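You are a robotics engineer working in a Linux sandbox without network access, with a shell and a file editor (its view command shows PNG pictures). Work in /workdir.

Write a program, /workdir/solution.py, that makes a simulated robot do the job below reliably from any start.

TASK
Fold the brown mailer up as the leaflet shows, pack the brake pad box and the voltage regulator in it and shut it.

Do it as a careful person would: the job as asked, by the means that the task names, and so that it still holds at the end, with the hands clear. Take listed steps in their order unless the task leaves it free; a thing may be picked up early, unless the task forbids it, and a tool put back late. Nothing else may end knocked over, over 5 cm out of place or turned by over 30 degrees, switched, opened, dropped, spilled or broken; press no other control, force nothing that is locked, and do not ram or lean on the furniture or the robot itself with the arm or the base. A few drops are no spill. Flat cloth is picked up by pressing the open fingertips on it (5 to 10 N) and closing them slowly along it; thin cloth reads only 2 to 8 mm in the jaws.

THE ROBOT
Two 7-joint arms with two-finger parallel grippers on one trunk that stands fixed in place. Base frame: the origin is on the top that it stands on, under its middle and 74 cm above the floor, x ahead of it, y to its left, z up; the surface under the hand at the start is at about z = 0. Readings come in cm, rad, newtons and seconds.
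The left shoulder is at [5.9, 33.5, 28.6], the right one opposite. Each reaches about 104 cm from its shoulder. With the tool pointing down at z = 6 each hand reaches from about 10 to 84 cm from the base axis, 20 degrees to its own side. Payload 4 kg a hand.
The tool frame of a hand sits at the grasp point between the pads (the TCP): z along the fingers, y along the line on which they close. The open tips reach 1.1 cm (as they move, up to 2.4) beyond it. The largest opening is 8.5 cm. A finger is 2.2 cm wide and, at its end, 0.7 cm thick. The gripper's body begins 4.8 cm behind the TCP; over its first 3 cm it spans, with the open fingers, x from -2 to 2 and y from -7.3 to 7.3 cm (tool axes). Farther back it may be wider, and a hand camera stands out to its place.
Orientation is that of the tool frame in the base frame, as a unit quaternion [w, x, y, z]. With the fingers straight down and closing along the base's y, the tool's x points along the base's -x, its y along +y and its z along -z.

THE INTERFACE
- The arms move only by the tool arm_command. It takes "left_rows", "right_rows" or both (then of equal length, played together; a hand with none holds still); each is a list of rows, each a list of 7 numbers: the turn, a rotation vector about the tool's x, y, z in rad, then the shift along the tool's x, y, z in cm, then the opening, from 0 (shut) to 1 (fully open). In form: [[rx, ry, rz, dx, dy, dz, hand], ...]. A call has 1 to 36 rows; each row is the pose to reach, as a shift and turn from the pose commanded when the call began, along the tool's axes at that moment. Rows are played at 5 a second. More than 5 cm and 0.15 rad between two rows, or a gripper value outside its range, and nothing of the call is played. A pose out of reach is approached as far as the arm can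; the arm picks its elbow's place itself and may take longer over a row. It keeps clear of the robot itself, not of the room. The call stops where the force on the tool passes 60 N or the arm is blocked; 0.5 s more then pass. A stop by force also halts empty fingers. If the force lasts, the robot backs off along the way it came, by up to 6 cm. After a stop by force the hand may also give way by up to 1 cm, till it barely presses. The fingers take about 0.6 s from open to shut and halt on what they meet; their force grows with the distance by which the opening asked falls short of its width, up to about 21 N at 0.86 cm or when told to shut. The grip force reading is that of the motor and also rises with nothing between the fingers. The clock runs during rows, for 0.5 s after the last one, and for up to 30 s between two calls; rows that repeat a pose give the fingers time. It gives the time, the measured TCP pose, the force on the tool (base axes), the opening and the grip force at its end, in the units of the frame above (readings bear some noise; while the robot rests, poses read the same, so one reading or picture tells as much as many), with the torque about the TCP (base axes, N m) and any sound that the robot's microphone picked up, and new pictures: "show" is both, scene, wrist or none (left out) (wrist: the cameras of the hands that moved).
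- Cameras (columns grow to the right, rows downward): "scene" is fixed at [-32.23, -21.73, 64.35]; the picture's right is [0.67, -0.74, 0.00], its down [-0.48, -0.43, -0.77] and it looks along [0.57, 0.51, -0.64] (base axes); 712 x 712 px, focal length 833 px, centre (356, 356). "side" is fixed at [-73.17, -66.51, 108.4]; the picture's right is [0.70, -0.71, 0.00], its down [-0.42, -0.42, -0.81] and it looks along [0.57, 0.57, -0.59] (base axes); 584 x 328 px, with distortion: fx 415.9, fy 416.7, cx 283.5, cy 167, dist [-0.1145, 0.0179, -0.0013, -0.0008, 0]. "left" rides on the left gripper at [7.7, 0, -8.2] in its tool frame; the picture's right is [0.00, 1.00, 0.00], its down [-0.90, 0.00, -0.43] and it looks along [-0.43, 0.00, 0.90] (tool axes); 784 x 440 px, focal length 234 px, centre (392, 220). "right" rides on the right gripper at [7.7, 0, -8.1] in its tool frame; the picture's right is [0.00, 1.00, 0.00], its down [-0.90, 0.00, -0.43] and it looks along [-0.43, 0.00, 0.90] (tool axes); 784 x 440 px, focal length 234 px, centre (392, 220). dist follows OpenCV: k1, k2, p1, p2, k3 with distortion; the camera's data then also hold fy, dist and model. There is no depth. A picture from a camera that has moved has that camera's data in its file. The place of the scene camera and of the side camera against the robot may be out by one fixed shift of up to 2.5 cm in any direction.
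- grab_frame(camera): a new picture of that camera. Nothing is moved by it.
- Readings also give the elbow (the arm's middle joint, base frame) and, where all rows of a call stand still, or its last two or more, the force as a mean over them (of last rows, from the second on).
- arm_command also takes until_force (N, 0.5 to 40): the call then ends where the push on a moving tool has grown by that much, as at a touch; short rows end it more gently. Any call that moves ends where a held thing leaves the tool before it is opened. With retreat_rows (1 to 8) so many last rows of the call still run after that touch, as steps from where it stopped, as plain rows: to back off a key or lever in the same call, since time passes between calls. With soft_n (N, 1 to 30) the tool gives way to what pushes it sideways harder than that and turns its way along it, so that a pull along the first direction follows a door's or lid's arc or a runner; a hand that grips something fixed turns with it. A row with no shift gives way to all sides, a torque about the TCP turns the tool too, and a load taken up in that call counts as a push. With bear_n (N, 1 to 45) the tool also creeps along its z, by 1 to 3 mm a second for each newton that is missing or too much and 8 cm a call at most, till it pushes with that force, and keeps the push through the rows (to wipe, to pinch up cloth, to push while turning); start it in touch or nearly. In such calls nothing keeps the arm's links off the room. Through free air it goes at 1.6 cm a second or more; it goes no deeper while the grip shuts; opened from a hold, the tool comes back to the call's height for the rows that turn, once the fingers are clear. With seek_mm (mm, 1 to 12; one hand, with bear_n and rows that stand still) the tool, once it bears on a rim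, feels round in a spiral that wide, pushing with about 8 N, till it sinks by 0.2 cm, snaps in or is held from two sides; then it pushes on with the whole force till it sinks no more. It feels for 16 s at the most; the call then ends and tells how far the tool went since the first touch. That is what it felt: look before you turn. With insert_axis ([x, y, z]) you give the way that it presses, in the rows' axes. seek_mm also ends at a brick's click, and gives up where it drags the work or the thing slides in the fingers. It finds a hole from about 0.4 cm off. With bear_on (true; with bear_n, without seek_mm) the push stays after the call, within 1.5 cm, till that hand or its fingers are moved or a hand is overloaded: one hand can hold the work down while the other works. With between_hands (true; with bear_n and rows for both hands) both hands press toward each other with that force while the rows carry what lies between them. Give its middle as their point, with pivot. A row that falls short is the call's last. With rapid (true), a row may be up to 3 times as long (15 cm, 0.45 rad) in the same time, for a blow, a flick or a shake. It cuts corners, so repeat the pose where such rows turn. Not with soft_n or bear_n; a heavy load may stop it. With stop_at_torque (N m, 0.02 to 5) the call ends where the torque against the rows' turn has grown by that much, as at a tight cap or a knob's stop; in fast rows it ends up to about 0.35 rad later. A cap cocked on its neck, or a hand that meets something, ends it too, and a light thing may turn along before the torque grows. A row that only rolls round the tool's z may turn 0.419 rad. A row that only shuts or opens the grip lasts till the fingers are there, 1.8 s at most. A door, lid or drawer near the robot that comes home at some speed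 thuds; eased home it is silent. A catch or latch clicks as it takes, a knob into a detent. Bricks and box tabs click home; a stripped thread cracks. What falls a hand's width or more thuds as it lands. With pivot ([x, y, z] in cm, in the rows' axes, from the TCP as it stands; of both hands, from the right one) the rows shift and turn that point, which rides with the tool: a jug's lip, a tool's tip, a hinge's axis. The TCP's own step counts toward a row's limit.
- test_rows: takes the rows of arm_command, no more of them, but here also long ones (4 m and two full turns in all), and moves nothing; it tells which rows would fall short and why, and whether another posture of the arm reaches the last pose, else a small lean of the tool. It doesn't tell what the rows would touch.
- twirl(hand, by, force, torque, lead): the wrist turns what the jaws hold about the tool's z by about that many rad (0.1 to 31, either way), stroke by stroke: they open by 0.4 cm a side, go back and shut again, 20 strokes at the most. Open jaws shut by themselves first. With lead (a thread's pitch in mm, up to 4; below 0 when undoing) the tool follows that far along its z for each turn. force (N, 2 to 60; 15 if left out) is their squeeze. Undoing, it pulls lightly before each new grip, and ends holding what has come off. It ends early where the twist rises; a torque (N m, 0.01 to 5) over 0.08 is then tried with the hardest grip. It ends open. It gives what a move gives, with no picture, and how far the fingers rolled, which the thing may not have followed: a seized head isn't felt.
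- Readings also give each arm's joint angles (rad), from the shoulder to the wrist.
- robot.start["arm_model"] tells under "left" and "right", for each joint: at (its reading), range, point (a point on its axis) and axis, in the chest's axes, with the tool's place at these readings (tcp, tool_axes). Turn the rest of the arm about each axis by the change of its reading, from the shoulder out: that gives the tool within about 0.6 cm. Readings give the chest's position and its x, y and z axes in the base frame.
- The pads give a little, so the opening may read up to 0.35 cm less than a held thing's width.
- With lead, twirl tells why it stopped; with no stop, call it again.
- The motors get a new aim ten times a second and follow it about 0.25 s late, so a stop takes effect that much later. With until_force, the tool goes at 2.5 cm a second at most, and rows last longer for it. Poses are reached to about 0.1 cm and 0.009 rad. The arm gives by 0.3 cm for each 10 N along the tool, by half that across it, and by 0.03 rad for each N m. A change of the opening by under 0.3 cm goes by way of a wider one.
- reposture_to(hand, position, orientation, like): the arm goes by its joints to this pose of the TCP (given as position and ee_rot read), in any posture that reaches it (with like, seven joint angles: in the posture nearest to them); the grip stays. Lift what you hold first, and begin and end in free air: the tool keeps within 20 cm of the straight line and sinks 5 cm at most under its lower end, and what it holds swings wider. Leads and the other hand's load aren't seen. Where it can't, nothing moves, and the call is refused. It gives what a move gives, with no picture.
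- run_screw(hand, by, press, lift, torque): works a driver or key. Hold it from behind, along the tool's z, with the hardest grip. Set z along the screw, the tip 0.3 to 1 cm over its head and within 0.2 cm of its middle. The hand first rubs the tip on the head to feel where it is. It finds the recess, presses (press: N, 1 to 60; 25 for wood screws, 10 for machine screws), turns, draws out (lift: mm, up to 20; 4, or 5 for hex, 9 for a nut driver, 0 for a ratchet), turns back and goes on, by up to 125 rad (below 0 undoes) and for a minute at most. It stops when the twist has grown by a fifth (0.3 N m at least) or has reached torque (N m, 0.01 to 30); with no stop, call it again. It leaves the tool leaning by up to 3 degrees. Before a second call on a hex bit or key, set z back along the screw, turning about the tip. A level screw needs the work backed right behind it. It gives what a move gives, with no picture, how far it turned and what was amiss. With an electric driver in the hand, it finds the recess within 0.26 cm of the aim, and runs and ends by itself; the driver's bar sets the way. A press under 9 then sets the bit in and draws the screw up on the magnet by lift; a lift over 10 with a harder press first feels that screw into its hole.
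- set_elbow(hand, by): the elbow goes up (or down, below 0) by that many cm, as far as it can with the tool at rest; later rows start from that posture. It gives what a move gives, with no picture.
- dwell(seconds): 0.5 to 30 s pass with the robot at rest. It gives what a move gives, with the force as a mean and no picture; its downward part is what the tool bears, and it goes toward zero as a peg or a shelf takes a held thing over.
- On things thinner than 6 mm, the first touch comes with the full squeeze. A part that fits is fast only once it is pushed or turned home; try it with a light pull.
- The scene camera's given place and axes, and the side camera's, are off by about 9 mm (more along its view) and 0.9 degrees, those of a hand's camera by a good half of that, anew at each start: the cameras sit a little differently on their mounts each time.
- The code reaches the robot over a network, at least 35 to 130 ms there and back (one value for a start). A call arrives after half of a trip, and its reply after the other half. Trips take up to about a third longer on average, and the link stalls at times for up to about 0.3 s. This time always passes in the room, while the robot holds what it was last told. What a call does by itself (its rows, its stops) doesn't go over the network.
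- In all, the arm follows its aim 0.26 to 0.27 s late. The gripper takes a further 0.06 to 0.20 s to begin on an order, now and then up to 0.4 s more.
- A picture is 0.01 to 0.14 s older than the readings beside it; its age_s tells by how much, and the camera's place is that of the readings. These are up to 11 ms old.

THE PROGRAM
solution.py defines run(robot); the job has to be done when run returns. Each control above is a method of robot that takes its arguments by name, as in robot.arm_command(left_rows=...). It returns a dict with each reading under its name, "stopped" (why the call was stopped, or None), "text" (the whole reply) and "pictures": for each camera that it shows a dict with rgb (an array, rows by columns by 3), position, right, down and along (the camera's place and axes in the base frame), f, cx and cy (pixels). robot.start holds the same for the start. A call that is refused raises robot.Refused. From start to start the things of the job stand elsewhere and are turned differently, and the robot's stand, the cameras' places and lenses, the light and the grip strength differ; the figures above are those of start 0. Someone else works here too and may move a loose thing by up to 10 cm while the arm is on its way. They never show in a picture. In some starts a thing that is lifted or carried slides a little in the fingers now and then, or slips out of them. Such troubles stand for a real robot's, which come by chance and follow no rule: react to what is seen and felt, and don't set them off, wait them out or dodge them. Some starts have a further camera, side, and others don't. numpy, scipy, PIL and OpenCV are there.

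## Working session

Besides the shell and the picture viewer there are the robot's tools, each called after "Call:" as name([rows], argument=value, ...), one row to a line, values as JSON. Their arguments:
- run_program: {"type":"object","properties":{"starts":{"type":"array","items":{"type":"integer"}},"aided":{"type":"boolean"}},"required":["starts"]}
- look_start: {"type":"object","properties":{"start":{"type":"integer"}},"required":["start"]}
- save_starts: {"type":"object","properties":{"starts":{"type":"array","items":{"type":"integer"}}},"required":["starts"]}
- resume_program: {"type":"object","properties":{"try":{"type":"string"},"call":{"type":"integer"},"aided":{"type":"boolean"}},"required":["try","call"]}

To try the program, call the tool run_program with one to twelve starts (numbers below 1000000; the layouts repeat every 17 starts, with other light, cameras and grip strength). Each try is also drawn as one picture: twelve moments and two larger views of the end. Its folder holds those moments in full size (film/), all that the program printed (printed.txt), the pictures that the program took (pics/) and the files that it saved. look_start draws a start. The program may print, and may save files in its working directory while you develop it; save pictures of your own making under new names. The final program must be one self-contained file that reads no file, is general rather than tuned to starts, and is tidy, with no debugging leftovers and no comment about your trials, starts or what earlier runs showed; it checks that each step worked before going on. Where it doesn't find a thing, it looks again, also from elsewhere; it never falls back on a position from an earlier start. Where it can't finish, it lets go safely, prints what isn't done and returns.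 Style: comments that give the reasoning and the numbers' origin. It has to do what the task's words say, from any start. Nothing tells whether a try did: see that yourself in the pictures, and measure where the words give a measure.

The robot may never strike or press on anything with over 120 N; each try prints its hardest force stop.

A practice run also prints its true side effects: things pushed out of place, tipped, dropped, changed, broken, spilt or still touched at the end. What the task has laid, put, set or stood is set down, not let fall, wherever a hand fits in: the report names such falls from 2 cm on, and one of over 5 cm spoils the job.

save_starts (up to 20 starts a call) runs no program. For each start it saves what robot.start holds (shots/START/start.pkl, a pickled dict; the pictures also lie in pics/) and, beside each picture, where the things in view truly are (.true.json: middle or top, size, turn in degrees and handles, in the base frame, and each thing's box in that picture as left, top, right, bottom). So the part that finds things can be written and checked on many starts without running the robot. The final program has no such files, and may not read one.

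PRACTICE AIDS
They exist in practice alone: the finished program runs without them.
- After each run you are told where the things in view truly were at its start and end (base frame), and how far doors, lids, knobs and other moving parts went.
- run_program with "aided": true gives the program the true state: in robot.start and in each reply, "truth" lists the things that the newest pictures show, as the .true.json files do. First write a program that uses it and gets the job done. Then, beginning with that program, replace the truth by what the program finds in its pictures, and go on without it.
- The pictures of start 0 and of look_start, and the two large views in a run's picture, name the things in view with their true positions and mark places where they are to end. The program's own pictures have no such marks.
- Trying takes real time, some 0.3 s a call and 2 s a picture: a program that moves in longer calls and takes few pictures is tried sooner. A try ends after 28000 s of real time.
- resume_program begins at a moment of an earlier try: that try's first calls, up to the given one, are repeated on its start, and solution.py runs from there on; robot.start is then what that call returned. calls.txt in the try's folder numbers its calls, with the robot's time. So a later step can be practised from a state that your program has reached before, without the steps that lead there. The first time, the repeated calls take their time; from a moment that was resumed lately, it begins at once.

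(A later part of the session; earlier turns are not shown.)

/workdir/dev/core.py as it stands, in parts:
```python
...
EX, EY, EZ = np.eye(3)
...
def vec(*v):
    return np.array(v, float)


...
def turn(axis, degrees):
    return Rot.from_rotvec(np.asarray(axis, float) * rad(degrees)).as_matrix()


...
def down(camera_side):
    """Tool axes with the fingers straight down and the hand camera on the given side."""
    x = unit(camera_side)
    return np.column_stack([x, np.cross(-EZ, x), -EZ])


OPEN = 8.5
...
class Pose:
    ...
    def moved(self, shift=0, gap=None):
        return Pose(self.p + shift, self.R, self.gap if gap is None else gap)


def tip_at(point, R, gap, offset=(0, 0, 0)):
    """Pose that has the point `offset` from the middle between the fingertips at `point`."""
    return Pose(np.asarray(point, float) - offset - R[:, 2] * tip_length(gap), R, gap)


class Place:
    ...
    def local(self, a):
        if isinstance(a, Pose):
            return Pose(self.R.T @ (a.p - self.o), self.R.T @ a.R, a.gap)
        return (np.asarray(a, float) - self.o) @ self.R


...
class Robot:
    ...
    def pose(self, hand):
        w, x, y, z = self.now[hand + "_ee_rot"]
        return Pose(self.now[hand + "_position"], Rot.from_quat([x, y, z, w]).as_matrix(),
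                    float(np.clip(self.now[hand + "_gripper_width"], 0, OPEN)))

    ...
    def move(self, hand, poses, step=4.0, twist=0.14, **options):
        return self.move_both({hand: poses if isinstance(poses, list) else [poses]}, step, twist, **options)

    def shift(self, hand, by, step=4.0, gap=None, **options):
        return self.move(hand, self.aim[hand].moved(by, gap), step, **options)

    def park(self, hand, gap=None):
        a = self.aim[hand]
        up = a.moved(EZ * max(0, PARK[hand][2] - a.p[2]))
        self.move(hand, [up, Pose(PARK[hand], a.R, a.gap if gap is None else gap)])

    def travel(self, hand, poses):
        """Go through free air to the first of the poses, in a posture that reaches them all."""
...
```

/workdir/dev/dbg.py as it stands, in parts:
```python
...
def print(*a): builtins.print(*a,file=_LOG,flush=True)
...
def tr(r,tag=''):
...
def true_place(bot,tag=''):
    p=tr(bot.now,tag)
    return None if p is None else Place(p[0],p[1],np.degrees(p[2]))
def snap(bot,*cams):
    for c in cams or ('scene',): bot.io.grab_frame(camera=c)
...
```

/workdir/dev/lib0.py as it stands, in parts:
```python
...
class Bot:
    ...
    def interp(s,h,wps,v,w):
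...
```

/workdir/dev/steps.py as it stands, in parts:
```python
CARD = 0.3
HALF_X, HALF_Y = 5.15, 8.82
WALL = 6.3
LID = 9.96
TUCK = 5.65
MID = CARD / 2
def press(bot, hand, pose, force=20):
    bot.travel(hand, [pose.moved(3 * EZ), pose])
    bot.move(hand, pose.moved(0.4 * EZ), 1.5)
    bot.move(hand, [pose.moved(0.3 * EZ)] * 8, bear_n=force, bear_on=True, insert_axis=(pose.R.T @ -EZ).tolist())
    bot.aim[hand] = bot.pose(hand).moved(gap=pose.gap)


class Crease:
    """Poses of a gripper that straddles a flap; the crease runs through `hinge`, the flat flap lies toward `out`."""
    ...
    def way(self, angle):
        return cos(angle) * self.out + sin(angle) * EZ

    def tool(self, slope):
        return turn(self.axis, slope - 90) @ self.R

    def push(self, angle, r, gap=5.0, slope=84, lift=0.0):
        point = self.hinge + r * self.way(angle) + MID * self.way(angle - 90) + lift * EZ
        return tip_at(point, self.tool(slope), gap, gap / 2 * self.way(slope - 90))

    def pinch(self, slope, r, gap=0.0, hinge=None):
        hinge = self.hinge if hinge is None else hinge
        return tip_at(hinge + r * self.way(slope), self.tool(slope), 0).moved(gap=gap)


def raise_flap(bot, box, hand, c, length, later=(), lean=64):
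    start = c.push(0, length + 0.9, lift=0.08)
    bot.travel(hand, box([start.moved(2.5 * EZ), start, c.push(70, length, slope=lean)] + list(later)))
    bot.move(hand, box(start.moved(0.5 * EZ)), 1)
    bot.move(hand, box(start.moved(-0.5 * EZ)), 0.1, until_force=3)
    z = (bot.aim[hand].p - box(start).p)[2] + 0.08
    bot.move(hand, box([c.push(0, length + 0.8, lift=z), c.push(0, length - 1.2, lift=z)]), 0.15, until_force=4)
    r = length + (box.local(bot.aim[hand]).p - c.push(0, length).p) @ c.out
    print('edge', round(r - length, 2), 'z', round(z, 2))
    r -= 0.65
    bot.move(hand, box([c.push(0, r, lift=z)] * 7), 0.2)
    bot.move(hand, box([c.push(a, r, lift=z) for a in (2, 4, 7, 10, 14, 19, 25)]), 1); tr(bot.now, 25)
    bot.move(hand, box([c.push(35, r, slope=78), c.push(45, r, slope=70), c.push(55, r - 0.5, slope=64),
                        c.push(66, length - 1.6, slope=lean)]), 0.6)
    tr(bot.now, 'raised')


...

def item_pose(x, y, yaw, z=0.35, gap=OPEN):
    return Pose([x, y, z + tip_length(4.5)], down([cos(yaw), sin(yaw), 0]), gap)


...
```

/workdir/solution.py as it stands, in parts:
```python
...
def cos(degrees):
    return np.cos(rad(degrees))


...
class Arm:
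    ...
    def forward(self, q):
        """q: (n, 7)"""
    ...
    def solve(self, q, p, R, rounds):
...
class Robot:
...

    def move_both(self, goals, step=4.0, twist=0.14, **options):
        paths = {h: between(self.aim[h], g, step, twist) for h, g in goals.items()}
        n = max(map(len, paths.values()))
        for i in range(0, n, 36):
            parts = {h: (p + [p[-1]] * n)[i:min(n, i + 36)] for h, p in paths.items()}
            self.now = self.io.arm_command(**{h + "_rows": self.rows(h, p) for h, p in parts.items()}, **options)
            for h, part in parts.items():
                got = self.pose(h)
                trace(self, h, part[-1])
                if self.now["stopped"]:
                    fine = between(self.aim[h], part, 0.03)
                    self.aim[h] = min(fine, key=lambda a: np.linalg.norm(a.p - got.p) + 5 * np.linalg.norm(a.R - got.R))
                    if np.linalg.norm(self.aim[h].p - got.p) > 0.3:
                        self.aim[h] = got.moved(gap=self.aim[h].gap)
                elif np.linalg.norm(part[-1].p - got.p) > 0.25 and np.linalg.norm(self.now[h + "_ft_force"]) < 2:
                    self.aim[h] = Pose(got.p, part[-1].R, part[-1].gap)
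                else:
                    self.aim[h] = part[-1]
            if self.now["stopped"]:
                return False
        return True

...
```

View /tmp/v.png

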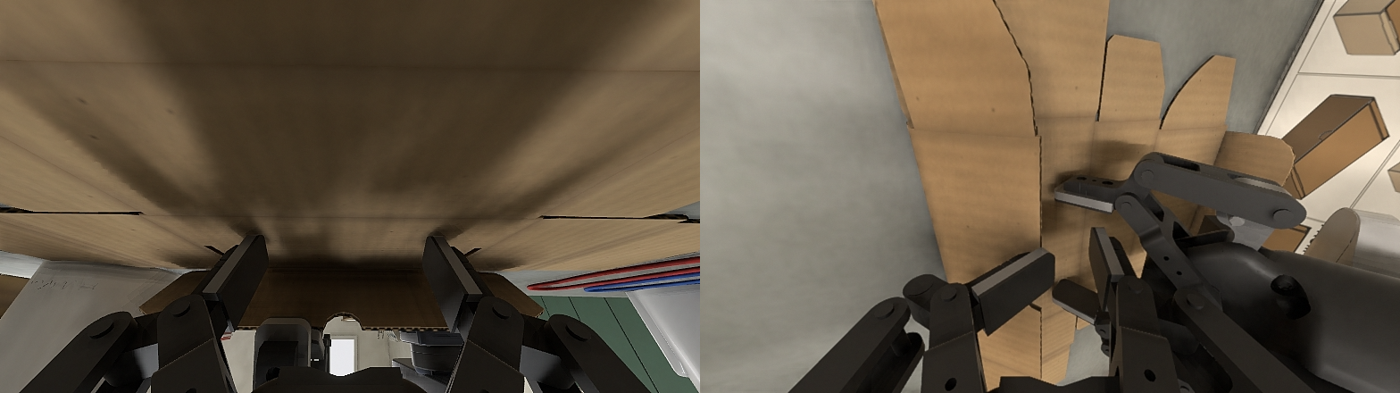

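```bash
cd /workdir/dev
python3 - <<'E'
s=open('steps.py').read()
a=s.index('def raise_flap'); b=s.index('def item_pose')
s=s[:a]+'''def raise_flap(bot, box, hand, c, length, later=(), depth=2.9):
    start = c.push(0, length + 0.9, lift=0.08)
    bot.travel(hand, box([start.moved(2.5 * EZ), start, c.push(70, length, slope=64)]) + list(later))
    bot.move(hand, box(start.moved(0.5 * EZ)), 1)
    bot.move(hand, box(start.moved(-0.5 * EZ)), 0.1, until_force=3)
    z = (bot.aim[hand].p - box(start).p)[2] + 0.08
    bot.move(hand, box([c.push(0, length + 0.8, lift=z), c.push(0, length - 1.2, lift=z)]), 0.15, until_force=4)
    off = (box.local(bot.aim[hand]).p - c.push(0, length).p) @ c.out
    print('edge', round(off, 2), 'z', round(z, 2))
    c.hinge = c.hinge + off * c.out
    r = length - 0.65
    bot.move(hand, box([c.push(0, r, lift=z)] * 7), 0.2)
    bot.move(hand, box([c.push(a, r, lift=z) for a in (2, 4, 7, 10, 14, 19, 25)]), 1); tr(bot.now, 25)
    bot.move(hand, box([c.push(35, r, slope=78), c.push(45, r, slope=70), c.push(56, r - 0.2, slope=64),
                        c.push(72, r - 0.5, slope=64), c.push(80, length - depth, slope=64)]), 0.6)
    tr(bot.now, 'raised')


def take_flap(bot, box, hand, c, r):
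    bot.move(hand, box([c.push(80, r, 3, 64), c.push(74, r, 1, 68)] + [c.pinch(70, r)] * 4), 0.35)
    tr(bot.now, f"taken {bot.now[hand + '_gripper_width']}")


def shut(bot, hand, pose):
    """Shut the fingers on card at `pose`."""
    bot.move(hand, [pose.moved(gap=bot.aim[hand].gap), pose.moved(gap=0.8)] + [pose.moved(gap=0)] * 3, 0.8)


def grip(bot, hand, pose, later=(), gap=4.5):
    g = pose.moved(gap=gap)
    bot.travel(hand, [g.moved(-5 * g.R[:, 2]), g] + list(later))
    shut(bot, hand, pose)


def let_go(bot, hand, gap=4.0):
    a = bot.aim[hand].moved(gap=gap)
    bot.move(hand, [a, a, a, a.moved(-5 * a.R[:, 2])], 1.5)
    bot.park(hand)


def slide(bot, box, hand, to):
    bot.move(hand, to(box.local(bot.aim[hand])), 1.0, 0.06)


def plate(c, back, lid, slope, r=2.75, pull=0.0):
    return c.pinch(slope, r, hinge=c.hinge - (WALL + LID) * EX + WALL * c.way(back) + (LID + pull) * c.way(lid))


def back_wall(bot, box):
    c = Crease([HALF_X + WALL + LID, 0, MID], EX, -EY)
    hold = lambda x: tip_at([x, 0, CARD + 0.6], turn(EY, -33) @ down(-EX), OPEN)
    near, far = Place(16, 14, 0), Place(22, 15, 0)
    press(bot, 'right', box(hold(14.5)), 25)
    raise_flap(bot, box, 'left', c, TUCK, [near(plate(c, 0, 0, 70)), near(plate(c, 110, 110, 95)), far(plate(c, 172, 110, 115))])
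    take_flap(bot, box, 'left', c, 2.75)
    bot.lift('right', 2)
    bot.move('right', near(hold(-1)).moved(2 * EZ))
    slide(bot, box, 'left', near); tr(bot.now, 'near')
    bear(bot, 'right', near(hold(-1)), 25)
    for angles in ((0, 0, 0, 3, 6, 10), (15, 20), (25, 30), (40, 50, 60)):
        bot.move('left', near([plate(c, a, a, 66, pull=np.interp(a, (30, 60), (0.5, 0.15))) for a in angles]), 1); tr(bot.now, angles[-1])
    bot.move('left', near([plate(c, a, a, s) for a, s in ((70, 70), (80, 75), (90, 80), (100, 88), (112, 95))]), 1); tr(bot.now, 112)
    bot.lift('right', 2)
    bot.shift('right', vec(0, -8, 6)); tr(bot.now, 'free')
    bot.move('left', [near(plate(c, 122, 122, 105)), near(plate(c, 132, 132, 110)), far(plate(c, 132, 132, 115))], 1); tr(bot.now, 'far')
    snap(bot)


'''+s[b:]
s=s.replace('''    bot.travel(hand, [pose.moved(3 * EZ), pose])
''','''    bot.travel(hand, [pose.moved(3 * EZ), pose])
    bear(bot, hand, pose, force)


def bear(bot, hand, pose, force):
''')
open('steps.py','w').write(s)
s=open('core.py').read()
s=s.replace('''    def park(self''','''    def lift(self, hand, by):
        self.shift(hand, by * EZ, 1.0)
        self.aim[hand] = Pose(self.pose(hand).p, self.aim[hand].R, self.aim[hand].gap)

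    def park(self''')
open('core.py','w').write(s)
E
cat > m1.py <<'E'
def run(robot):
    bot=Robot(robot)
    box=true_place(bot)
    back_wall(bot,box)
E
./B m1.py
```

```text
(no output)
```

Call:
resume_program(try="012_start7", call=14, aided=true)

```text
start 7: the program ran to its end; ended at 120 s after 29 calls; force stops 0; side effects: returns flap is still touched; pressed on the robot itself with the arm or base; picture: runs/023_start7/film.png
truly, at the start (base frame, cm): brown mailer middle [9.0, 14.6, 0.2], turned -91.0 degrees; brake pad box middle [27.0, -3.2, 0.9], turned -22.0 degrees; brown mailer inside top [9.4, 14.6, 0.3], turned -91.0 degrees; voltage regulator middle [26.6, 44.3, 0.9], turned 151.0 degrees; mailer leaflet middle [50.0, 21.8, 13.3], turned -89.0 degrees; brown mailer tuck flap middle [33.2, 14.2, 0.2], turned to -0.0 degrees (shut 90.0, open 0.0); brown mailer right lid wing middle [25.3, 4.3, 0.2], turned to 0.0 degrees (shut 90.0, open 0.0); brown mailer lid middle [25.5, 14.3, 0.2], turned to -0.0 degrees (shut 90.0, open 0.0); brown mailer left lid wing middle [25.6, 24.3, 0.2], turned to 0.0 degrees (shut 90.0, open 0.0); brown mailer back wall middle [17.3, 14.5, 0.2], turned to -0.0 degrees (shut 90.0, open 0.0); brown mailer right back ear middle [17.0, 3.7, 0.2], turned to 0.0 degrees (shut 90.0, open 0.0); red plug middle [23.2, -11.4, 0.7], turned -90.0 degrees; brown mailer left back ear middle [17.4, 25.2, 0.2], turned to 0.0 degrees (shut 90.0, open 0.0); red plug middle [23.2, -16.6, 0.7], turned -90.0 degrees; blue plug middle [23.2, -19.9, 0.7], turned -90.0 degrees
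truly, at the end (base frame, cm): brown mailer middle [17.6, 14.2, 1.3], turned -71.0 degrees; brake pad box middle [35.0, -18.1, 0.9], turned -90.0 degrees; brown mailer inside top [18.0, 14.4, 1.5], turned -71.0 degrees; voltage regulator middle [32.0, 46.0, 0.9], turned 180.0 degrees; brown mailer tuck flap middle [11.8, 14.0, 16.8], turned to -23.9 degrees (shut 90.0, open 0.0); brown mailer right lid wing middle [19.0, 5.2, 11.3], turned to 0.3 degrees (shut 90.0, open 0.0); brown mailer right front ear middle [13.4, 1.5, 2.5], turned to 0.1 degrees (shut 90.0, open 0.0); brown mailer lid middle [15.8, 14.6, 10.3], turned to 4.9 degrees (shut 90.0, open 0.0); brown mailer front wall middle [9.8, 11.5, 1.3], turned to 0.3 degrees (shut 90.0, open 0.0); brown mailer right outer wall middle [21.5, 2.9, 2.6], turned to -0.0 degrees (shut 90.0, open 0.0); brown mailer right back ear middle [24.2, 5.4, 4.9], turned to 0.2 degrees (shut 90.0, open 0.0); brown mailer back wall middle [20.7, 15.6, 3.9], turned to 124.9 degrees (shut 90.0, open 0.0); brown mailer right wall top middle [22.6, -0.4, 3.0], turned to 0.0 degrees (shut 90.0, open 0.0); brown mailer left lid wing middle [12.5, 24.0, 9.2], turned to 0.3 degrees (shut 90.0, open 0.0); brown mailer right inner wall middle [23.7, -3.6, 3.4], turned to -0.0 degrees (shut 90.0, open 0.0); brown mailer left front ear middle [6.5, 21.7, 0.3], turned to 3.0 degrees (shut 90.0, open 0.0)
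truly, parts that move: brown mailer tuck flap turns from 90 (shut) to 0 (open) degrees: -0 at the start, -24 to 87.5 on the way, -23.9 at the end; brown mailer right lid wing turns from 90 (shut) to 0 (open) degrees: 0 at the start, 0 to 0.3 on the way, 0.3 at the end; brown mailer lid turns from 90 (shut) to 0 (open) degrees: -0 at the start, -0 to 7.5 on the way, 4.9 at the end; brown mailer left lid wing turns from 90 (shut) to 0 (open) degrees: 0 at the start, 0 to 0.4 on the way, 0.3 at the end; brown mailer back wall turns from 90 (shut) to 0 (open) degrees: -0 at the start, -0 to 124.9 on the way, 124.9 at the end; brown mailer right back ear turns from 90 (shut) to 0 (open) degrees: 0 at the start, 0 to 0.2 on the way, 0.2 at the end; brown mailer left back ear turns from 90 (shut) to 0 (open) degrees: 0 at the start, 0 to 0.1 on the way, 0.1 at the end; brown mailer right inner wall turns from 90 (shut) to 0 (open) degrees: -0 at the start, -0 to -0 on the way, -0 at the end
```

```bash
cd /workdir/dev; ./LS; ./V p1
```

```text
023_start7
TR 52.1 ([9.0, 14.6, 0.2], -1.0, 0)
travel left room -0.58 [-0.6 0.2 -0.2 1.9 0.1 1.2 2. ] [ 1.3 0.1 -0.5 2.5 0.7 0.8 -0.8]
edge 0.03 z 0.06
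TR 25 88.6 ([9.0, 14.7, 0.2], -0.9, 0) T=23
TR raised 91.7 ([9.0, 14.7, 0.2], -1.0, 0) T=88
TR taken 0.27 94.8 ([9.0, 14.7, 0.2], -1.0, 0) T=70
TR near 99.5 ([15.9, 14.1, 0.2], -0.1, 0) T=70
TR 10 105.0 ([15.9, 14.2, 0.2], -0.3, 0) B=7 L=4 T=53
TR 20 106.4 ([16.0, 14.2, 0.2], -0.2, 0) B=15 L=7 T=42
TR 30 107.9 ([16.0, 14.2, 0.2], 0.0, 0) B=25 L=8 T=33
TR 60 110.4 ([16.0, 14.2, 0.2], 0.0, 0) B=56 L=7 T=4
TR 112 115.3 ([16.0, 14.2, 0.2], 0.0, 0) B=108 L=6 T=-18
TR free 117.6 ([15.7, 14.1, 0.2], -0.2, 0) B=107 L=5 T=-18
 go l 119.4 [11.2 13.8 19.1] err [-2.88 -1.15 2.24] 0.147 F [11.5, 3.2, 13.2] w 1.0 other [-0.3 0.5 -0.3] [-11. -4. -12.] q [ 0.2 -0.3 -1.2 2.4 -0.1 0.8 0.2] ['left hand out of reach, approached as far as the arm can: row 5 (row 5: the arm would meet the other arm; short by 0.4 cm and 0.017 rad)', 'the right wrist leant on something, up to 27 N']
TR far 119.4 ([17.6, 14.0, 1.3], 18.2, 6) B=124 L=5 T=-23 lFe=3
['023_start7/pics/061_scene.png']
```

View /tmp/v.png

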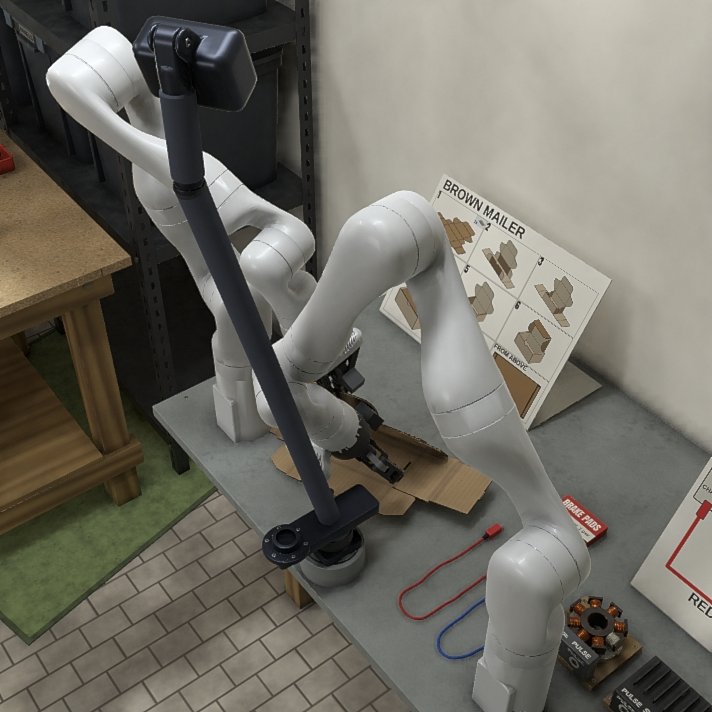

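```bash
cd /workdir/dev
cat > m2.py <<'E'
def run(robot):
    bot=Robot(robot)
    R=turn(EX,65)@down(-EY)
    R=turn(EX,115)@down(EY)
    bot.travel('left',[Pose([30,30,14],down(EX),8.5)])
    R=turn(EX,90)@down(EY)
    bot.travel('right',[Pose([30,12,28],R,8.5)])
    for cam,gap in ((EX,8.5),(EY,8.5),(EY,4.8),(EY,0),(EX,0),(-EY,2.5)):
        bot.move('left',[Pose([30,30,14],down(cam),gap)]*4)
        p=bot.pose('left'); print('P',p.p.tolist(),p.R.round(4).tolist(),p.gap)
        snap(bot,'right')
E
./B m2.py
```

```text
(no output)
```

Call:
run_program(starts=[7], aided=true)

```text
start 7: the program ran to its end; ended at 46 s after 18 calls; force stops 0; side effects: none; picture: runs/024_start7/film.png
truly, at the start (base frame, cm): brown mailer middle [9.0, 14.6, 0.2], turned -91.0 degrees; brake pad box middle [27.0, -3.2, 0.9], turned -22.0 degrees; brown mailer inside top [9.4, 14.6, 0.3], turned -91.0 degrees; voltage regulator middle [26.6, 44.3, 0.9], turned 151.0 degrees; mailer leaflet middle [50.0, 21.8, 13.3], turned -89.0 degrees; brown mailer tuck flap middle [33.2, 14.2, 0.2], turned to -0.0 degrees (shut 90.0, open 0.0); brown mailer right lid wing middle [25.3, 4.3, 0.2], turned to 0.0 degrees (shut 90.0, open 0.0); brown mailer lid middle [25.5, 14.3, 0.2], turned to -0.0 degrees (shut 90.0, open 0.0); brown mailer left lid wing middle [25.6, 24.3, 0.2], turned to 0.0 degrees (shut 90.0, open 0.0); brown mailer back wall middle [17.3, 14.5, 0.2], turned to -0.0 degrees (shut 90.0, open 0.0); brown mailer right back ear middle [17.0, 3.7, 0.2], turned to 0.0 degrees (shut 90.0, open 0.0); red plug middle [23.2, -11.4, 0.7], turned -90.0 degrees; brown mailer left back ear middle [17.4, 25.2, 0.2], turned to 0.0 degrees (shut 90.0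, open 0.0); red plug middle [23.2, -16.6, 0.7], turned -90.0 degrees; blue plug middle [23.2, -19.9, 0.7], turned -90.0 degrees
truly, at the end (base frame, cm): brown mailer middle [9.0, 14.6, 0.2], turned -91.0 degrees; brake pad box middle [27.0, -3.2, 0.9], turned -22.0 degrees; brown mailer inside top [9.4, 14.6, 0.3], turned -91.0 degrees; voltage regulator middle [26.6, 44.3, 0.9], turned 151.0 degrees; brown mailer left lid wing middle [25.6, 24.3, 0.2], turned to 0.0 degrees (shut 90.0, open 0.0); brown mailer left back ear middle [17.4, 25.2, 0.2], turned to 0.0 degrees (shut 90.0, open 0.0); brown mailer tuck flap middle [33.2, 14.2, 0.2], turned to -0.0 degrees (shut 90.0, open 0.0); brown mailer lid middle [25.5, 14.3, 0.2], turned to -0.0 degrees (shut 90.0, open 0.0); mailer leaflet middle [50.0, 21.8, 13.3], turned -89.0 degrees; brown mailer back wall middle [17.3, 14.5, 0.2], turned to -0.0 degrees (shut 90.0, open 0.0); brown mailer left inner wall middle [9.3, 33.5, 0.2], turned to -0.0 degrees (shut 90.0, open 0.0); brown mailer left outer wall middle [9.2, 26.6, 0.2], turned to -0.0 degrees (shut 90.0, open 0.0); brown mailer right lid wing middle [25.3, 4.3, 0.2], turned to 0.0 degrees (shut 90.0, open 0.0); brown mailer right back ear middle [17.0, 3.7, 0.2], turned to 0.0 degrees (shut 90.0, open 0.0); brown mailer left front ear middle [1.0, 25.5, 0.2], turned to -0.0 degrees (shut 90.0, open 0.0); brown mailer front wall middle [0.7, 14.8, 0.2], turned to 0.0 degrees (shut 90.0, open 0.0)
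truly, parts that move: brown mailer tuck flap turns from 90 (shut) to 0 (open) degrees: -0 at the start, -0 to -0 on the way, -0 at the end; brown mailer right lid wing turns from 90 (shut) to 0 (open) degrees: 0 at the start, 0 to 0 on the way, 0 at the end; brown mailer lid turns from 90 (shut) to 0 (open) degrees: -0 at the start, -0 to -0 on the way, -0 at the end; brown mailer left lid wing turns from 90 (shut) to 0 (open) degrees: 0 at the start, 0 to 0 on the way, 0 at the end; brown mailer back wall turns from 90 (shut) to 0 (open) degrees: -0 at the start, -0 to -0 on the way, -0 at the end; brown mailer right back ear turns from 90 (shut) to 0 (open) degrees: 0 at the start, 0 to 0 on the way, 0 at the end; brown mailer left back ear turns from 90 (shut) to 0 (open) degrees: 0 at the start, 0 to 0 on the way, 0 at the end; brown mailer left inner wall turns from 90 (shut) to 0 (open) degrees: -0 at the start, -0 to -0 on the way, -0 at the end
```

```bash
cd /workdir/dev; ./LS | cut -c1-200; python3 - <<'E'
import glob
from PIL import Image
d=sorted(glob.glob('/workdir/runs/*'))[-1]
fs=sorted(glob.glob(d+'/pics/*right.png'))[-6:]
c=Image.new('RGB',(3*440,2*520))
for i,f in enumerate(fs): c.paste(Image.open(f).crop((282,80,502,340)).resize((440,520),Image.LANCZOS),(i%3*440,i//3*520))
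c.save('/tmp/v.png')
E
```

```text
024_start7
travel right room 0.01 [-0.5 0.9 -0.1 2.5 2. -1.4 0.2] [ 0.3 0.8 -0.3 2.4 1. -1.4 0.1]
P [29.84, 30.01, 13.99] [[1.0, 0.002, -0.002], [0.002, -1.0, -0.0], [-0.002, -0.0, -1.0]] 8.5
P [29.97, 30.0, 13.98] [[-0.0014, 1.0, 0.0014], [1.0, 0.0014, -0.0042], [-0.0042, 0.0014, -1.0]] 8.5
P [29.97, 30.01, 13.97] [[-0.0014, 1.0, 0.0014], [1.0, 0.0014, -0.0042], [-0.0042, 0.0014, -1.0]] 4.84
P [29.95, 29.98, 14.08] [[-0.0014, 1.0, 0.0014], [1.0, 0.0014, -0.0042], [-0.0042, 0.0014, -1.0]] 0.0
P [30.06, 30.02, 14.07] [[1.0, 0.004, -0.004], [0.004, -1.0, 0.004], [-0.004, -0.004, -1.0]] 0.0
P [30.04, 30.02, 14.08] [[0.0028, -1.0, -0.0014], [-1.0, -0.0028, -0.0042], [0.0042, 0.0014, -1.0]] 2.5
```

View /tmp/v.png

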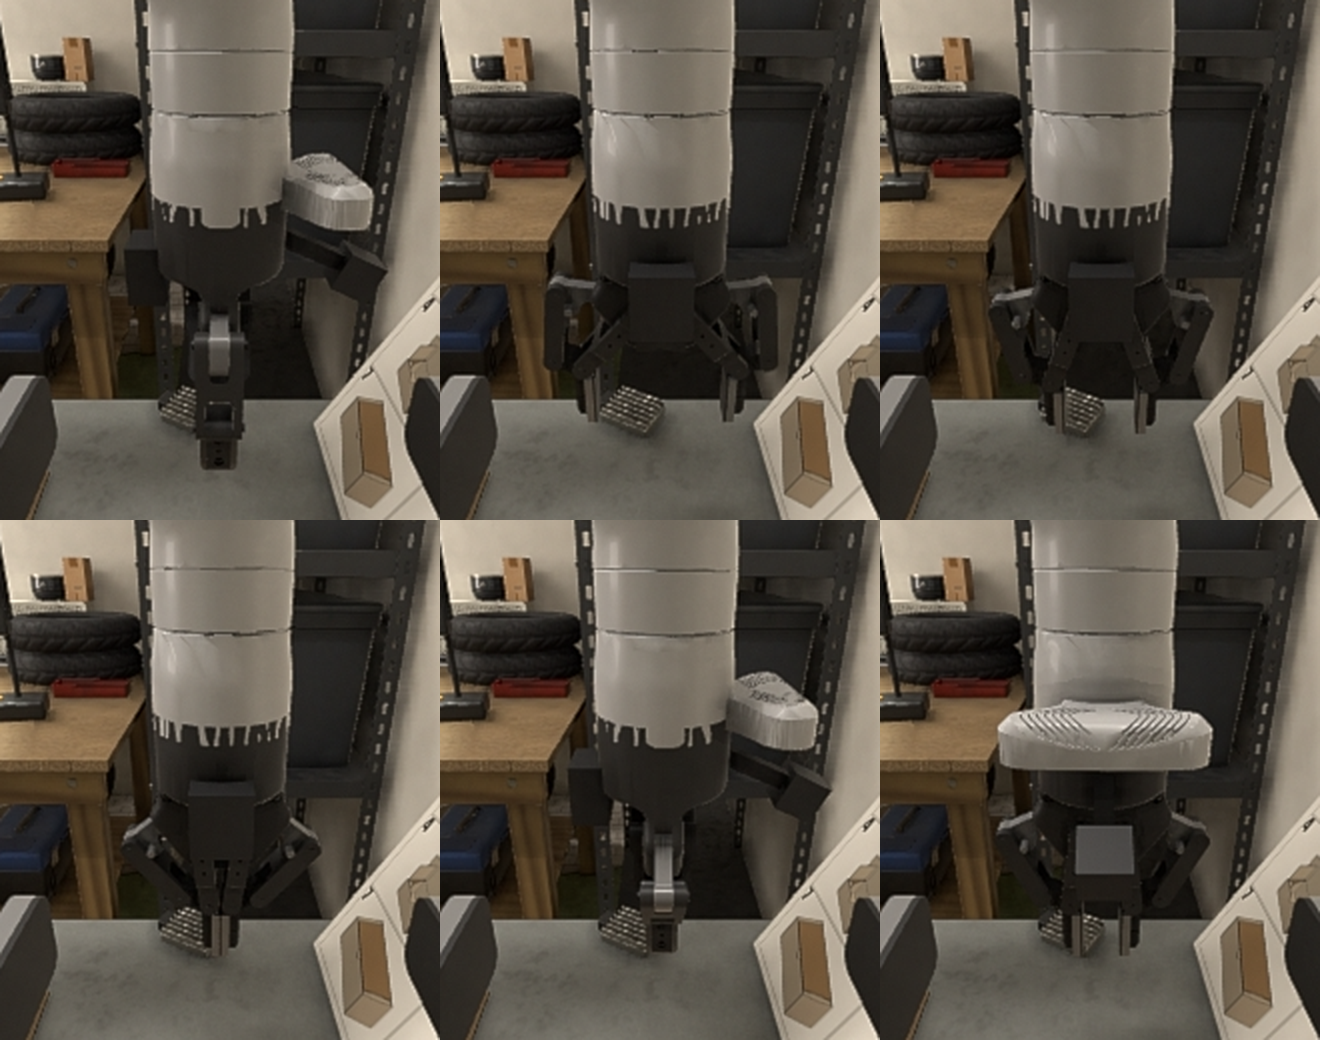

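```bash
cd /workdir/dev; python3 - <<'E'
import glob,json,numpy as np,cv2
d=sorted(glob.glob('/workdir/runs/*'))[-1]
fs=sorted(glob.glob(d+'/pics/*right.png'))[-6:]
out=[]
S=22
for f in (fs[4],fs[3],fs[2]):
    c=json.load(open(f[:-4]+'.json')); im=cv2.imread(f)
    xs=np.arange(-8,11,1/S); zs=np.arange(26,-3.5,-1/S)
    X,Z=np.meshgrid(xs,zs); P=np.stack([X+30,X*0+30,Z+14.05],-1)-c['position']
    w=P@c['along']; u=c['cx']+c['f']*(P@c['right'])/w; v=c['cy']+c['f']*(P@c['down'])/w
    o=cv2.remap(im,(u-.5).astype('f4'),(v-.5).astype('f4'),cv2.INTER_CUBIC)
    o=(255*(o/255.)**.6).astype('u1')
    for x in range(-8,11,2): cv2.line(o,(int((x+8)*S),0),(int((x+8)*S),999),(0,200,255) if x else (0,0,255),1); cv2.putText(o,str(x),(int((x+8)*S)+2,12),0,.4,(0,0,255))
    for z in range(-2,26,2): cv2.line(o,(0,int((26-z)*S)),(999,int((26-z)*S)),(0,200,255) if z else (0,0,255),1); cv2.putText(o,str(z),(2,int((26-z)*S)-2),0,.4,(0,0,255))
    out.append(o)
cv2.imwrite('/tmp/v.png',np.hstack(out))
E
```

```text
(no output)
```

View /tmp/v.png

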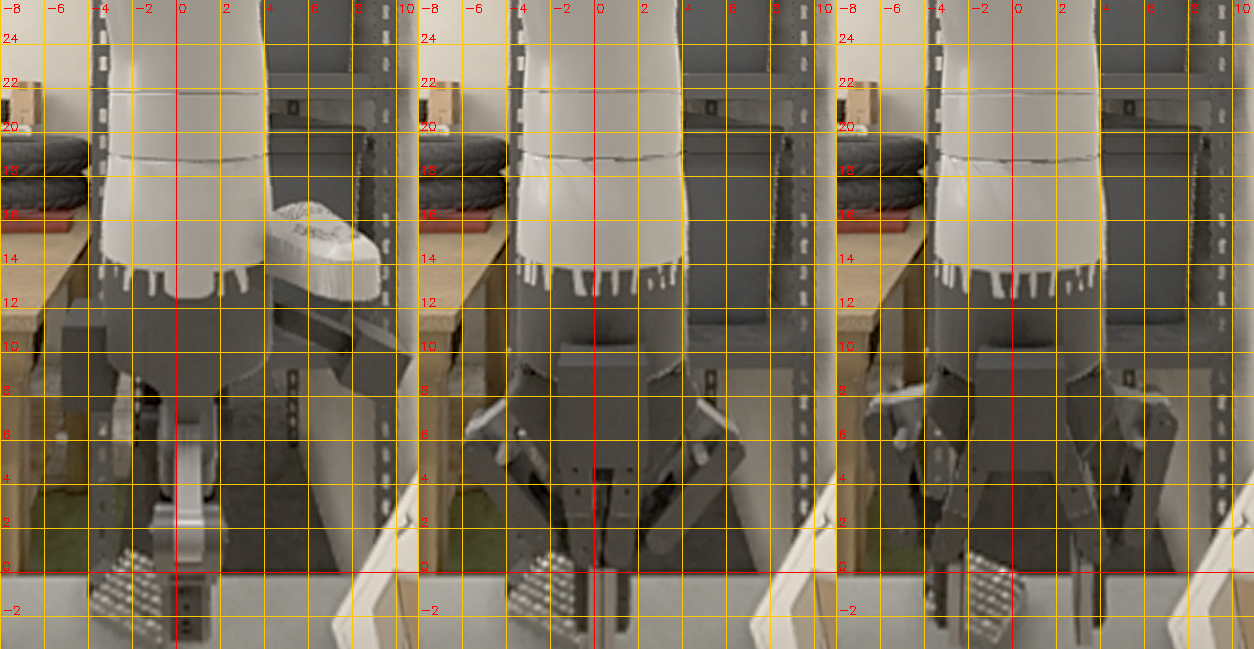

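```bash
cd /workdir/dev
python3 - <<'E'
import json,numpy as np,pickle
c=json.load(open('/workdir/runs/023_start7/pics/061_scene.json'))
for u,v in ((322,520),(188,190),(178,95),(365,495),(285,545)):
    d=np.array(c['along'])+(u-c['cx'])/c['f']*np.array(c['right'])+(v-c['cy'])/c['f']*np.array(c['down'])
    print((np.array(c['position'])-c['position'][1]/d[1]*d).round(1))
s=pickle.load(open('/workdir/shots/7/start.pkl','rb')); print(s.keys()); print({k:(v if k!='rgb' else v.shape) for k,v in s['pictures']['left'].items()})
print(s['arm_model']['left']['range'])
import glob
for i in range(17):
    T={}
    for f in glob.glob(f'/workdir/shots/{i}/pics/*.true.json'):
        j=json.load(open(f)); 
        for t in (j if isinstance(j,list) else j.get('things',j)): T[t['name']]=t
    s=pickle.load(open(f'/workdir/shots/{i}/start.pkl','rb'))
    print(i,*[(T[n]['centre'][:2],T[n]['yaw']+90) if n in T else None for n in ('brown mailer','brake pad box','voltage regulator','mailer leaflet')],np.round(s['chest position'],1),np.round(s['left_position']),np.round(s['right_position']))
E
```

```text
[-3.   0.  16.1]
[-17.    0.   75.2]
[-16.7   0.   84.8]
[ 4.7  0.  16.1]
[-9.3  0.  15.4]
dict_keys(['stopped', 'text', 'time', 'left_position', 'left_ee_rot', 'left_ft_force', 'left_torque', 'left_gripper_width', 'left_finger_force', 'left_joint angles', 'left_elbow', 'right_position', 'right_ee_rot', 'right_ft_force', 'right_torque', 'right_gripper_width', 'right_finger_force', 'right_joint angles', 'right_elbow', 'chest position', 'chest axes', 'pictures', 'arm_model'])
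{'position': array([32.97, 59.78, 40.67]), 'right': array([-3.e-04,  1.e+00, -5.e-04]), 'down': array([9.021e-01, 4.000e-04, 4.314e-01]), 'along': array([ 4.314e-01, -3.000e-04, -9.021e-01]), 'f': 234.3, 'cx': 392.0, 'cy': 220.0, 'age_s': 0.029, 'rgb': (440, 784, 3)}
[[-3.05433, 3.05433], [-2.19911, 2.19911], [-3.05433, 3.05433], [0.03491, 2.53073], [-3.05433, 3.05433], [-2.04204, 2.04204], [-3.05433, 3.05433]]
0 ([7.5, 16.0], 15.0) ([31.9, 4.4], 98.0) ([26.4, 46.7], 75.0) ([49.9, 19.5], 2.0) [ 0.   0.  28.6] [36. 52. 34.] [37.  6. 25.]
1 ([14.2, 12.8], 11.0) ([28.9, -4.5], 64.0) ([32.1, 38.9], 240.0) ([51.7, 19.7], 0.0) [ 0.   0.  28.6] [50. 55. 29.] [37.  6. 25.]
2 ([16.2, 53.8], 5.0) ([30.5, 28.6], 188.0) ([29.0, 73.3], 245.0) None [ 0.   0.  28.6] [ 6. 80. 30.] [38.  2. 25.]
3 ([14.1, 16.5], -19.0) ([20.5, -4.3], 162.0) ([40.7, 39.0], 137.0) ([53.5, 8.3], 3.0) [ 0.  -0.  28.6] [45. 60. 29.] [45.  9. 25.]
4 ([9.7, 16.7], -2.0) ([33.2, -3.6], 75.0) ([19.3, 44.9], 222.0) ([51.4, 15.0], 5.0) [-0.   0.  28.6] [ 6. 80. 27.] [37.  6. 27.]
5 ([5.5, 18.0], 3.0) ([22.5, -6.2], 95.0) ([23.1, 37.2], -12.0) ([51.0, 17.9], 4.0) [ 0.   0.  28.6] [40. 55. 31.] [38.  1. 31.]
6 ([12.8, 15.7], 5.0) ([31.0, -2.2], 50.0) ([18.7, 42.0], 117.0) ([51.2, 18.5], 3.0) [ 0.   0.  28.6] [43. 62. 24.] [37.  6. 32.]
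7 ([9.0, 14.6], -1.0) ([27.0, -3.2], 68.0) ([26.6, 44.3], 241.0) ([50.0, 21.8], 1.0) [-0.  -0.  28.6] [41. 60. 32.] [45.  9. 28.]
8 ([9.8, 16.9], 26.0) ([31.9, -1.0], 175.0) ([30.6, 38.1], 38.0) ([51.5, 20.9], 9.0) [-0.   0.  28.6] [46. 47. 31.] [37.  6. 25.]
9 ([12.9, 14.8], 0.0) ([31.0, -4.5], 65.0) ([25.4, 40.0], 43.0) ([50.4, 16.1], 3.0) [-0.   0.  28.6] [42. 62. 31.] [38.  0. 27.]
10 ([11.7, 16.3], 17.0) ([29.8, -2.8], 175.0) ([25.0, 42.4], 139.0) ([49.5, 18.0], 8.0) [-0.   0.  28.6] [43. 65. 29.] [37.  5. 28.]
11 ([14.3, 16.2], 25.0) ([34.1, -12.3], 187.0) ([26.4, 38.2], 260.0) ([51.4, 20.3], 6.0) [-0.  -0.  28.6] [48. 58. 30.] [45.  8. 24.]
12 ([11.5, 16.7], -23.0) ([28.8, -4.2], 119.0) ([33.8, 36.3], 171.0) ([49.6, 12.8], 4.0) [-0.   0.  28.6] [38. 46. 32.] [38.  2. 27.]
13 ([8.6, 17.5], 10.0) ([34.3, -3.4], 0.0) ([26.8, 35.6], 72.0) ([52.9, 17.0], -5.0) [-0.  -0.  28.6] [43. 62. 26.] [45.  9. 26.]
14 ([5.5, 15.7], -8.0) ([30.2, 0.1], 104.0) ([20.7, 41.3], 237.0) ([49.8, 18.6], 4.0) [ 0.  -0.  28.6] [41. 63. 29.] [37.  6. 33.]
15 ([10.2, 15.8], 8.0) ([23.7, -4.9], 73.0) ([20.6, 40.4], 7.0) ([48.5, 14.5], -2.0) [ 0.  -0.  28.6] [43. 50. 25.] [37.  5. 28.]
16 ([8.2, 15.8], 14.0) ([27.3, -1.5], 102.0) ([22.3, 37.2], 54.0) ([48.5, 21.8], 3.0) [-0.   0.  28.6] [43. 51. 34.] [38.  3. 25.]
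```

```bash
cd /workdir/dev; cat > mock.py <<'E'
"""Offline dry run of ../solution.py: IK room and clearances."""
import sys,pickle,inspect,os,numpy as np
from scipy.spatial.transform import Rotation as Rot
from scipy.spatial.distance import cdist
os.chdir('/tmp')
G={}; exec(compile(open('/workdir/solution.py').read(),'solution.py','exec'),G)
Pose,Arm,between,tip_length=G['Pose'],G['Arm'],G['between'],G['tip_length']
def hand(g):
    S=[]; t=tip_length(g)
    def seg(n,a,b,r,k):
        for p in np.linspace(a,b,k): S.append((n,p[0],p[1],-p[2],r))
    for s in (1,-1):
        for x in (-.7,.7):
            seg('finger',(x,s*(g/2+.4),-t+.4),(x,s*(g/2+.8),-t+3.4),.42,5)
            seg('link',(x,s*(g/2+2.3),-t+4),(x,s*(5.4+.13*g),6+.13*g),.85,5)
            seg('link',(1.7*x,s*(g/2+.8),-t+4.8),(1.7*x,s*1.3,7.5),.75,4)
            seg('link',(x,s*(5.4+.13*g),6+.13*g),(x,s*3.2,8),.85,3)
        seg('vision',(5,s*3,15.4),(6.7,s*3.1,15.4),1.5,2); seg('vision',(5,s,15.4),(6.7,s,15.4),1.5,2)
        seg('block',(-4.3,s*.9,8.6),(-4.3,s*.9,11.4),1.15,3)
    seg('camera',(8.6,0,9.4),(8.6,0,9.4),1.9,1); seg('camera',(4,0,11.5),(7,0,10.3),.9,3)
    seg('body',(0,0,11),(0,0,27),3.9,7)
    return [s[0] for s in S],np.array([s[1:] for s in S])
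class Mock:
    class Refused(Exception): pass
    def __init__(s,n,foot=38.9):
        s.start=pickle.load(open(f'/workdir/shots/{n}/start.pkl','rb')); s.foot=foot; st=s.start
        s.arm={h:Arm(st['arm_model'][h],st['chest position']) for h in ('left','right')}
        s.q={h:np.array(st[h+'_joint angles']) for h in s.arm}; s.p={}; s.t=0; s.calls=0
        for h in s.arm:
            w,x,y,z=st[h+'_ee_rot']; s.p[h]=Pose(st[h+'_position'],Rot.from_quat([x,y,z,w]).as_matrix(),8.5)
        F=[('mastfoot',(0,0,z),5.5) for z in (3,6,9)]+[('bracket',(x,0,14),3.5) for x in (-8,-4,0,3.5)]+[('mast',p,2.6) for p in np.linspace((-3,0,16),(-17,0,75),20)]
        F+=[('base',(6,y,z),4.7) for y in (33.3,-33.3) for z in range(2,30,3)]
        s.fn=[f[0] for f in F]; s.F=np.array([[*f[1],f[2]] for f in F]); s.worst={}
    def body(s,h):
        n,S=hand(s.p[h].gap); S[:,:3]=S[:,:3]@s.p[h].R.T+s.p[h].p
        P=s.arm[h].forward(s.q[h][None])[2][0]
        A=np.c_[np.linspace(P[5],P[3],8),np.full(8,4.8)]
        return n+['forearm']*8,np.vstack([S,A])
    def note(s,k,d,lim,txt=''):
        if d<lim and d<s.worst.get(k,(99,))[0]: s.worst[k]=(d,txt)
    def check(s,moved):
        B={h:s.body(h) for h in s.arm}
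        (a,A),(b,C)=B['left'],B['right']
        D=cdist(A[:,:3],C[:,:3])-A[:,3:]-C[:,3]; i,j=np.unravel_index(D.argmin(),D.shape); s.note('hands',D[i,j],1.5,a[i]+'/'+b[j])
        for h in moved:
            n,A=B[h]; k=np.array([x!='finger' for x in n]); at=str(s.p[h].p.round())
            z=np.where(k,A[:,2]-A[:,3],9); s.note(h+' table',z.min(),1.3,n[z.argmin()]+at)
            d=np.where((A[:,2]-A[:,3]<27)&(A[:,1]>-14)&(A[:,1]<44),(s.foot-A[:,0])*.883+A[:,2]*.469-A[:,3],9); s.note(h+' leaflet',d.min(),.7,n[d.argmin()]+at)
            D=cdist(A[:,:3],s.F[:,:3])-A[:,3:]-s.F[:,3]; i,j=np.unravel_index(D.argmin(),D.shape); s.note(h+' robot',D[i,j],2,n[i]+'/'+s.fn[j]+at)
    def reply(s,stopped=None):
        s.calls+=1
        if s.worst:
            st=[f'{f.function}:{f.lineno}' for f in inspect.stack() if f.filename=='solution.py' and f.function not in('move','move_both','shift')]
            print(s.calls,'<'.join(st[:3]),'|','; '.join(f'{k} {v[0]:.2f} {v[1]}' for k,v in s.worst.items())); s.worst={}
        r=dict(s.start,stopped=stopped,time=round(s.t,1),text='')
        for h in s.arm:
            x,y,z,w=Rot.from_matrix(s.p[h].R).as_quat()
            r.update({h+'_position':s.p[h].p.tolist(),h+'_ee_rot':[w,x,y,z],h+'_gripper_width':max(.27,s.p[h].gap),h+'_joint angles':s.q[h].tolist(),h+'_ft_force':[0,0,0]})
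        return r
    def arm_command(s,left_rows=None,right_rows=None,until_force=None,bear_n=None,**o):
        rows={h:r for h,r in (('left',left_rows),('right',right_rows)) if r}; a=dict(s.p); n=len(next(iter(rows.values())))
        if until_force: n=(n+1)//2
        for i in range(n):
            for h,R in rows.items():
                r=R[i]; p=s.p[h]=Pose(a[h].p+a[h].R@r[3:6],a[h].R@Rot.from_rotvec(r[:3]).as_matrix(),r[6]*8.5)
                q,miss=s.arm[h].solve(s.q[h][None],p.p,p.R,4); s.q[h]=q[0]; L=s.arm[h].limits
                s.note(h+' IK',(np.minimum(q[0]-L[:,0],L[:,1]-q[0])*[1,1,1,3,1,1,1]).min()-20*miss[0],.12,str(q[0].round(1))+str(p.p.round()))
            s.check(rows); s.t+=.2
        s.t+=.7
        return s.reply('force changed' if until_force else None)
    def reposture_to(s,hand,position,orientation,like):
        w,x,y,z=orientation; s.p[hand]=Pose(position,Rot.from_quat([x,y,z,w]).as_matrix(),s.p[hand].gap); s.q[hand]=np.array(like); s.check([hand]); s.t+=5
        return s.reply()
    def grab_frame(s,camera): return s.reply()
    def dwell(s,seconds): return s.reply()
G['MOCK']=True
m=Mock(int(sys.argv[1]) if len(sys.argv)>1 else 7)
G['trace']=lambda *a:None
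G['dry'](m); print('calls',m.calls,'time',round(m.t))
E
python3 - <<'E'
s=open('steps.py').read()
a=s.index("    bot.lift('right', 2)\n    bot.shift"); b=s.index('def item_pose')
s=s[:a]+'''    bot.lift('right', 2)
    a = bot.aim['right']
    wall = Crease([HALF_X, -2, MID], EX, EX)
    presser = lambda angle, r=5.0: far(wall.poke(angle, r, 66))
    bot.move('right', [a.moved(vec(0, -8, 10), 0), a.moved(vec(10, -22, 14), 0)]); tr(bot.now, 'free')
    bot.travel('right', [presser(128).moved(vec(2, -20, 5)), presser(128), presser(175)])
    mid = Place(19, 13.5, 0)
    bot.move('left', [near(plate(c, 122, 122, 97)), mid(plate(c, 130, 130, 100)), far(plate(c, 132, 132, 104))], 1); tr(bot.now, 'far')
    bot.move('right', [presser(128).moved(vec(2, 0, 3)), presser(122)], 2); snap(bot)
    path = [(132, 130), (138, 127), (144, 124), (150, 121), (156, 118), (162, 115), (168, 112), (174, 110), (178, 108)]
    for b, l in path:
        bot.move_both({'left': [far(plate(c, b, l, 104))], 'right': [presser(b)]}); tr(bot.now, (b, l, bot.now['left_ft_force'], bot.now['right_ft_force']))
    snap(bot)
    bot.move('right', [presser(178).moved(vec(1.5, 0, 4)), presser(178).moved(vec(4, -22, 12))], 2); tr(bot.now)
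    for b, l, s in ((160, 100, 100), (140, 88, 88), (120, 76, 76), (100, 66, 66), (86, 60, 62)):
        bot.move('left', far(plate(c, b, l, s)), 1); tr(bot.now, (b, l, s))
    let_go(bot, 'left', 6); tr(bot.now)
    snap(bot)


'''+s[b:]
s=s.replace('''    def pinch(self''','''    def poke(self, angle, r, slope, half=1.1):
        """Shut tips on the flap's outer face, touching it with the corner that is nearer to it."""
        point = self.hinge + r * self.way(angle) + MID * self.way(angle - 90)
        corner = half * abs(cos(angle - slope))
        return tip_at(point + corner * self.way(angle - 90), self.tool(slope), 0)

    def pinch(self''').replace("Place(16, 14, 0), Place(22, 15, 0)","Place(16, 13.5, 0), Place(22, 13, 0)").replace("far(plate(c, 172, 110, 115))","far(plate(c, 172, 110, 104))")
open('steps.py','w').write(s)
E
cat > m1.py <<'E'
def run(robot):
    bot=Robot(robot)
    box=true_place(bot)
    back_wall(bot,box)
def dry(robot):
    bot=Robot(robot)
    back_wall(bot,Place(8,14.6,-1))
E
./B m1.py; time python3 mock.py
```

```text
18 slide:340<back_wall:356<dry:397 | left leaflet -3.09 link[39. 14.  5.]
21 back_wall:359<dry:397 | left leaflet -4.34 link[40. 14.  5.]
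22 back_wall:359<dry:397 | left leaflet -2.28 link[39. 14.  8.]
23 back_wall:359<dry:397 | left leaflet -0.20 link[39. 14. 11.]
27 back_wall:365<dry:397 | hands 0.10 camera/block; right robot -0.42 camera/bracket[16.  3. 15.]
calls 52 time 103
real	0m1.627s
user	0m1.478s
sys	0m0.138s
```

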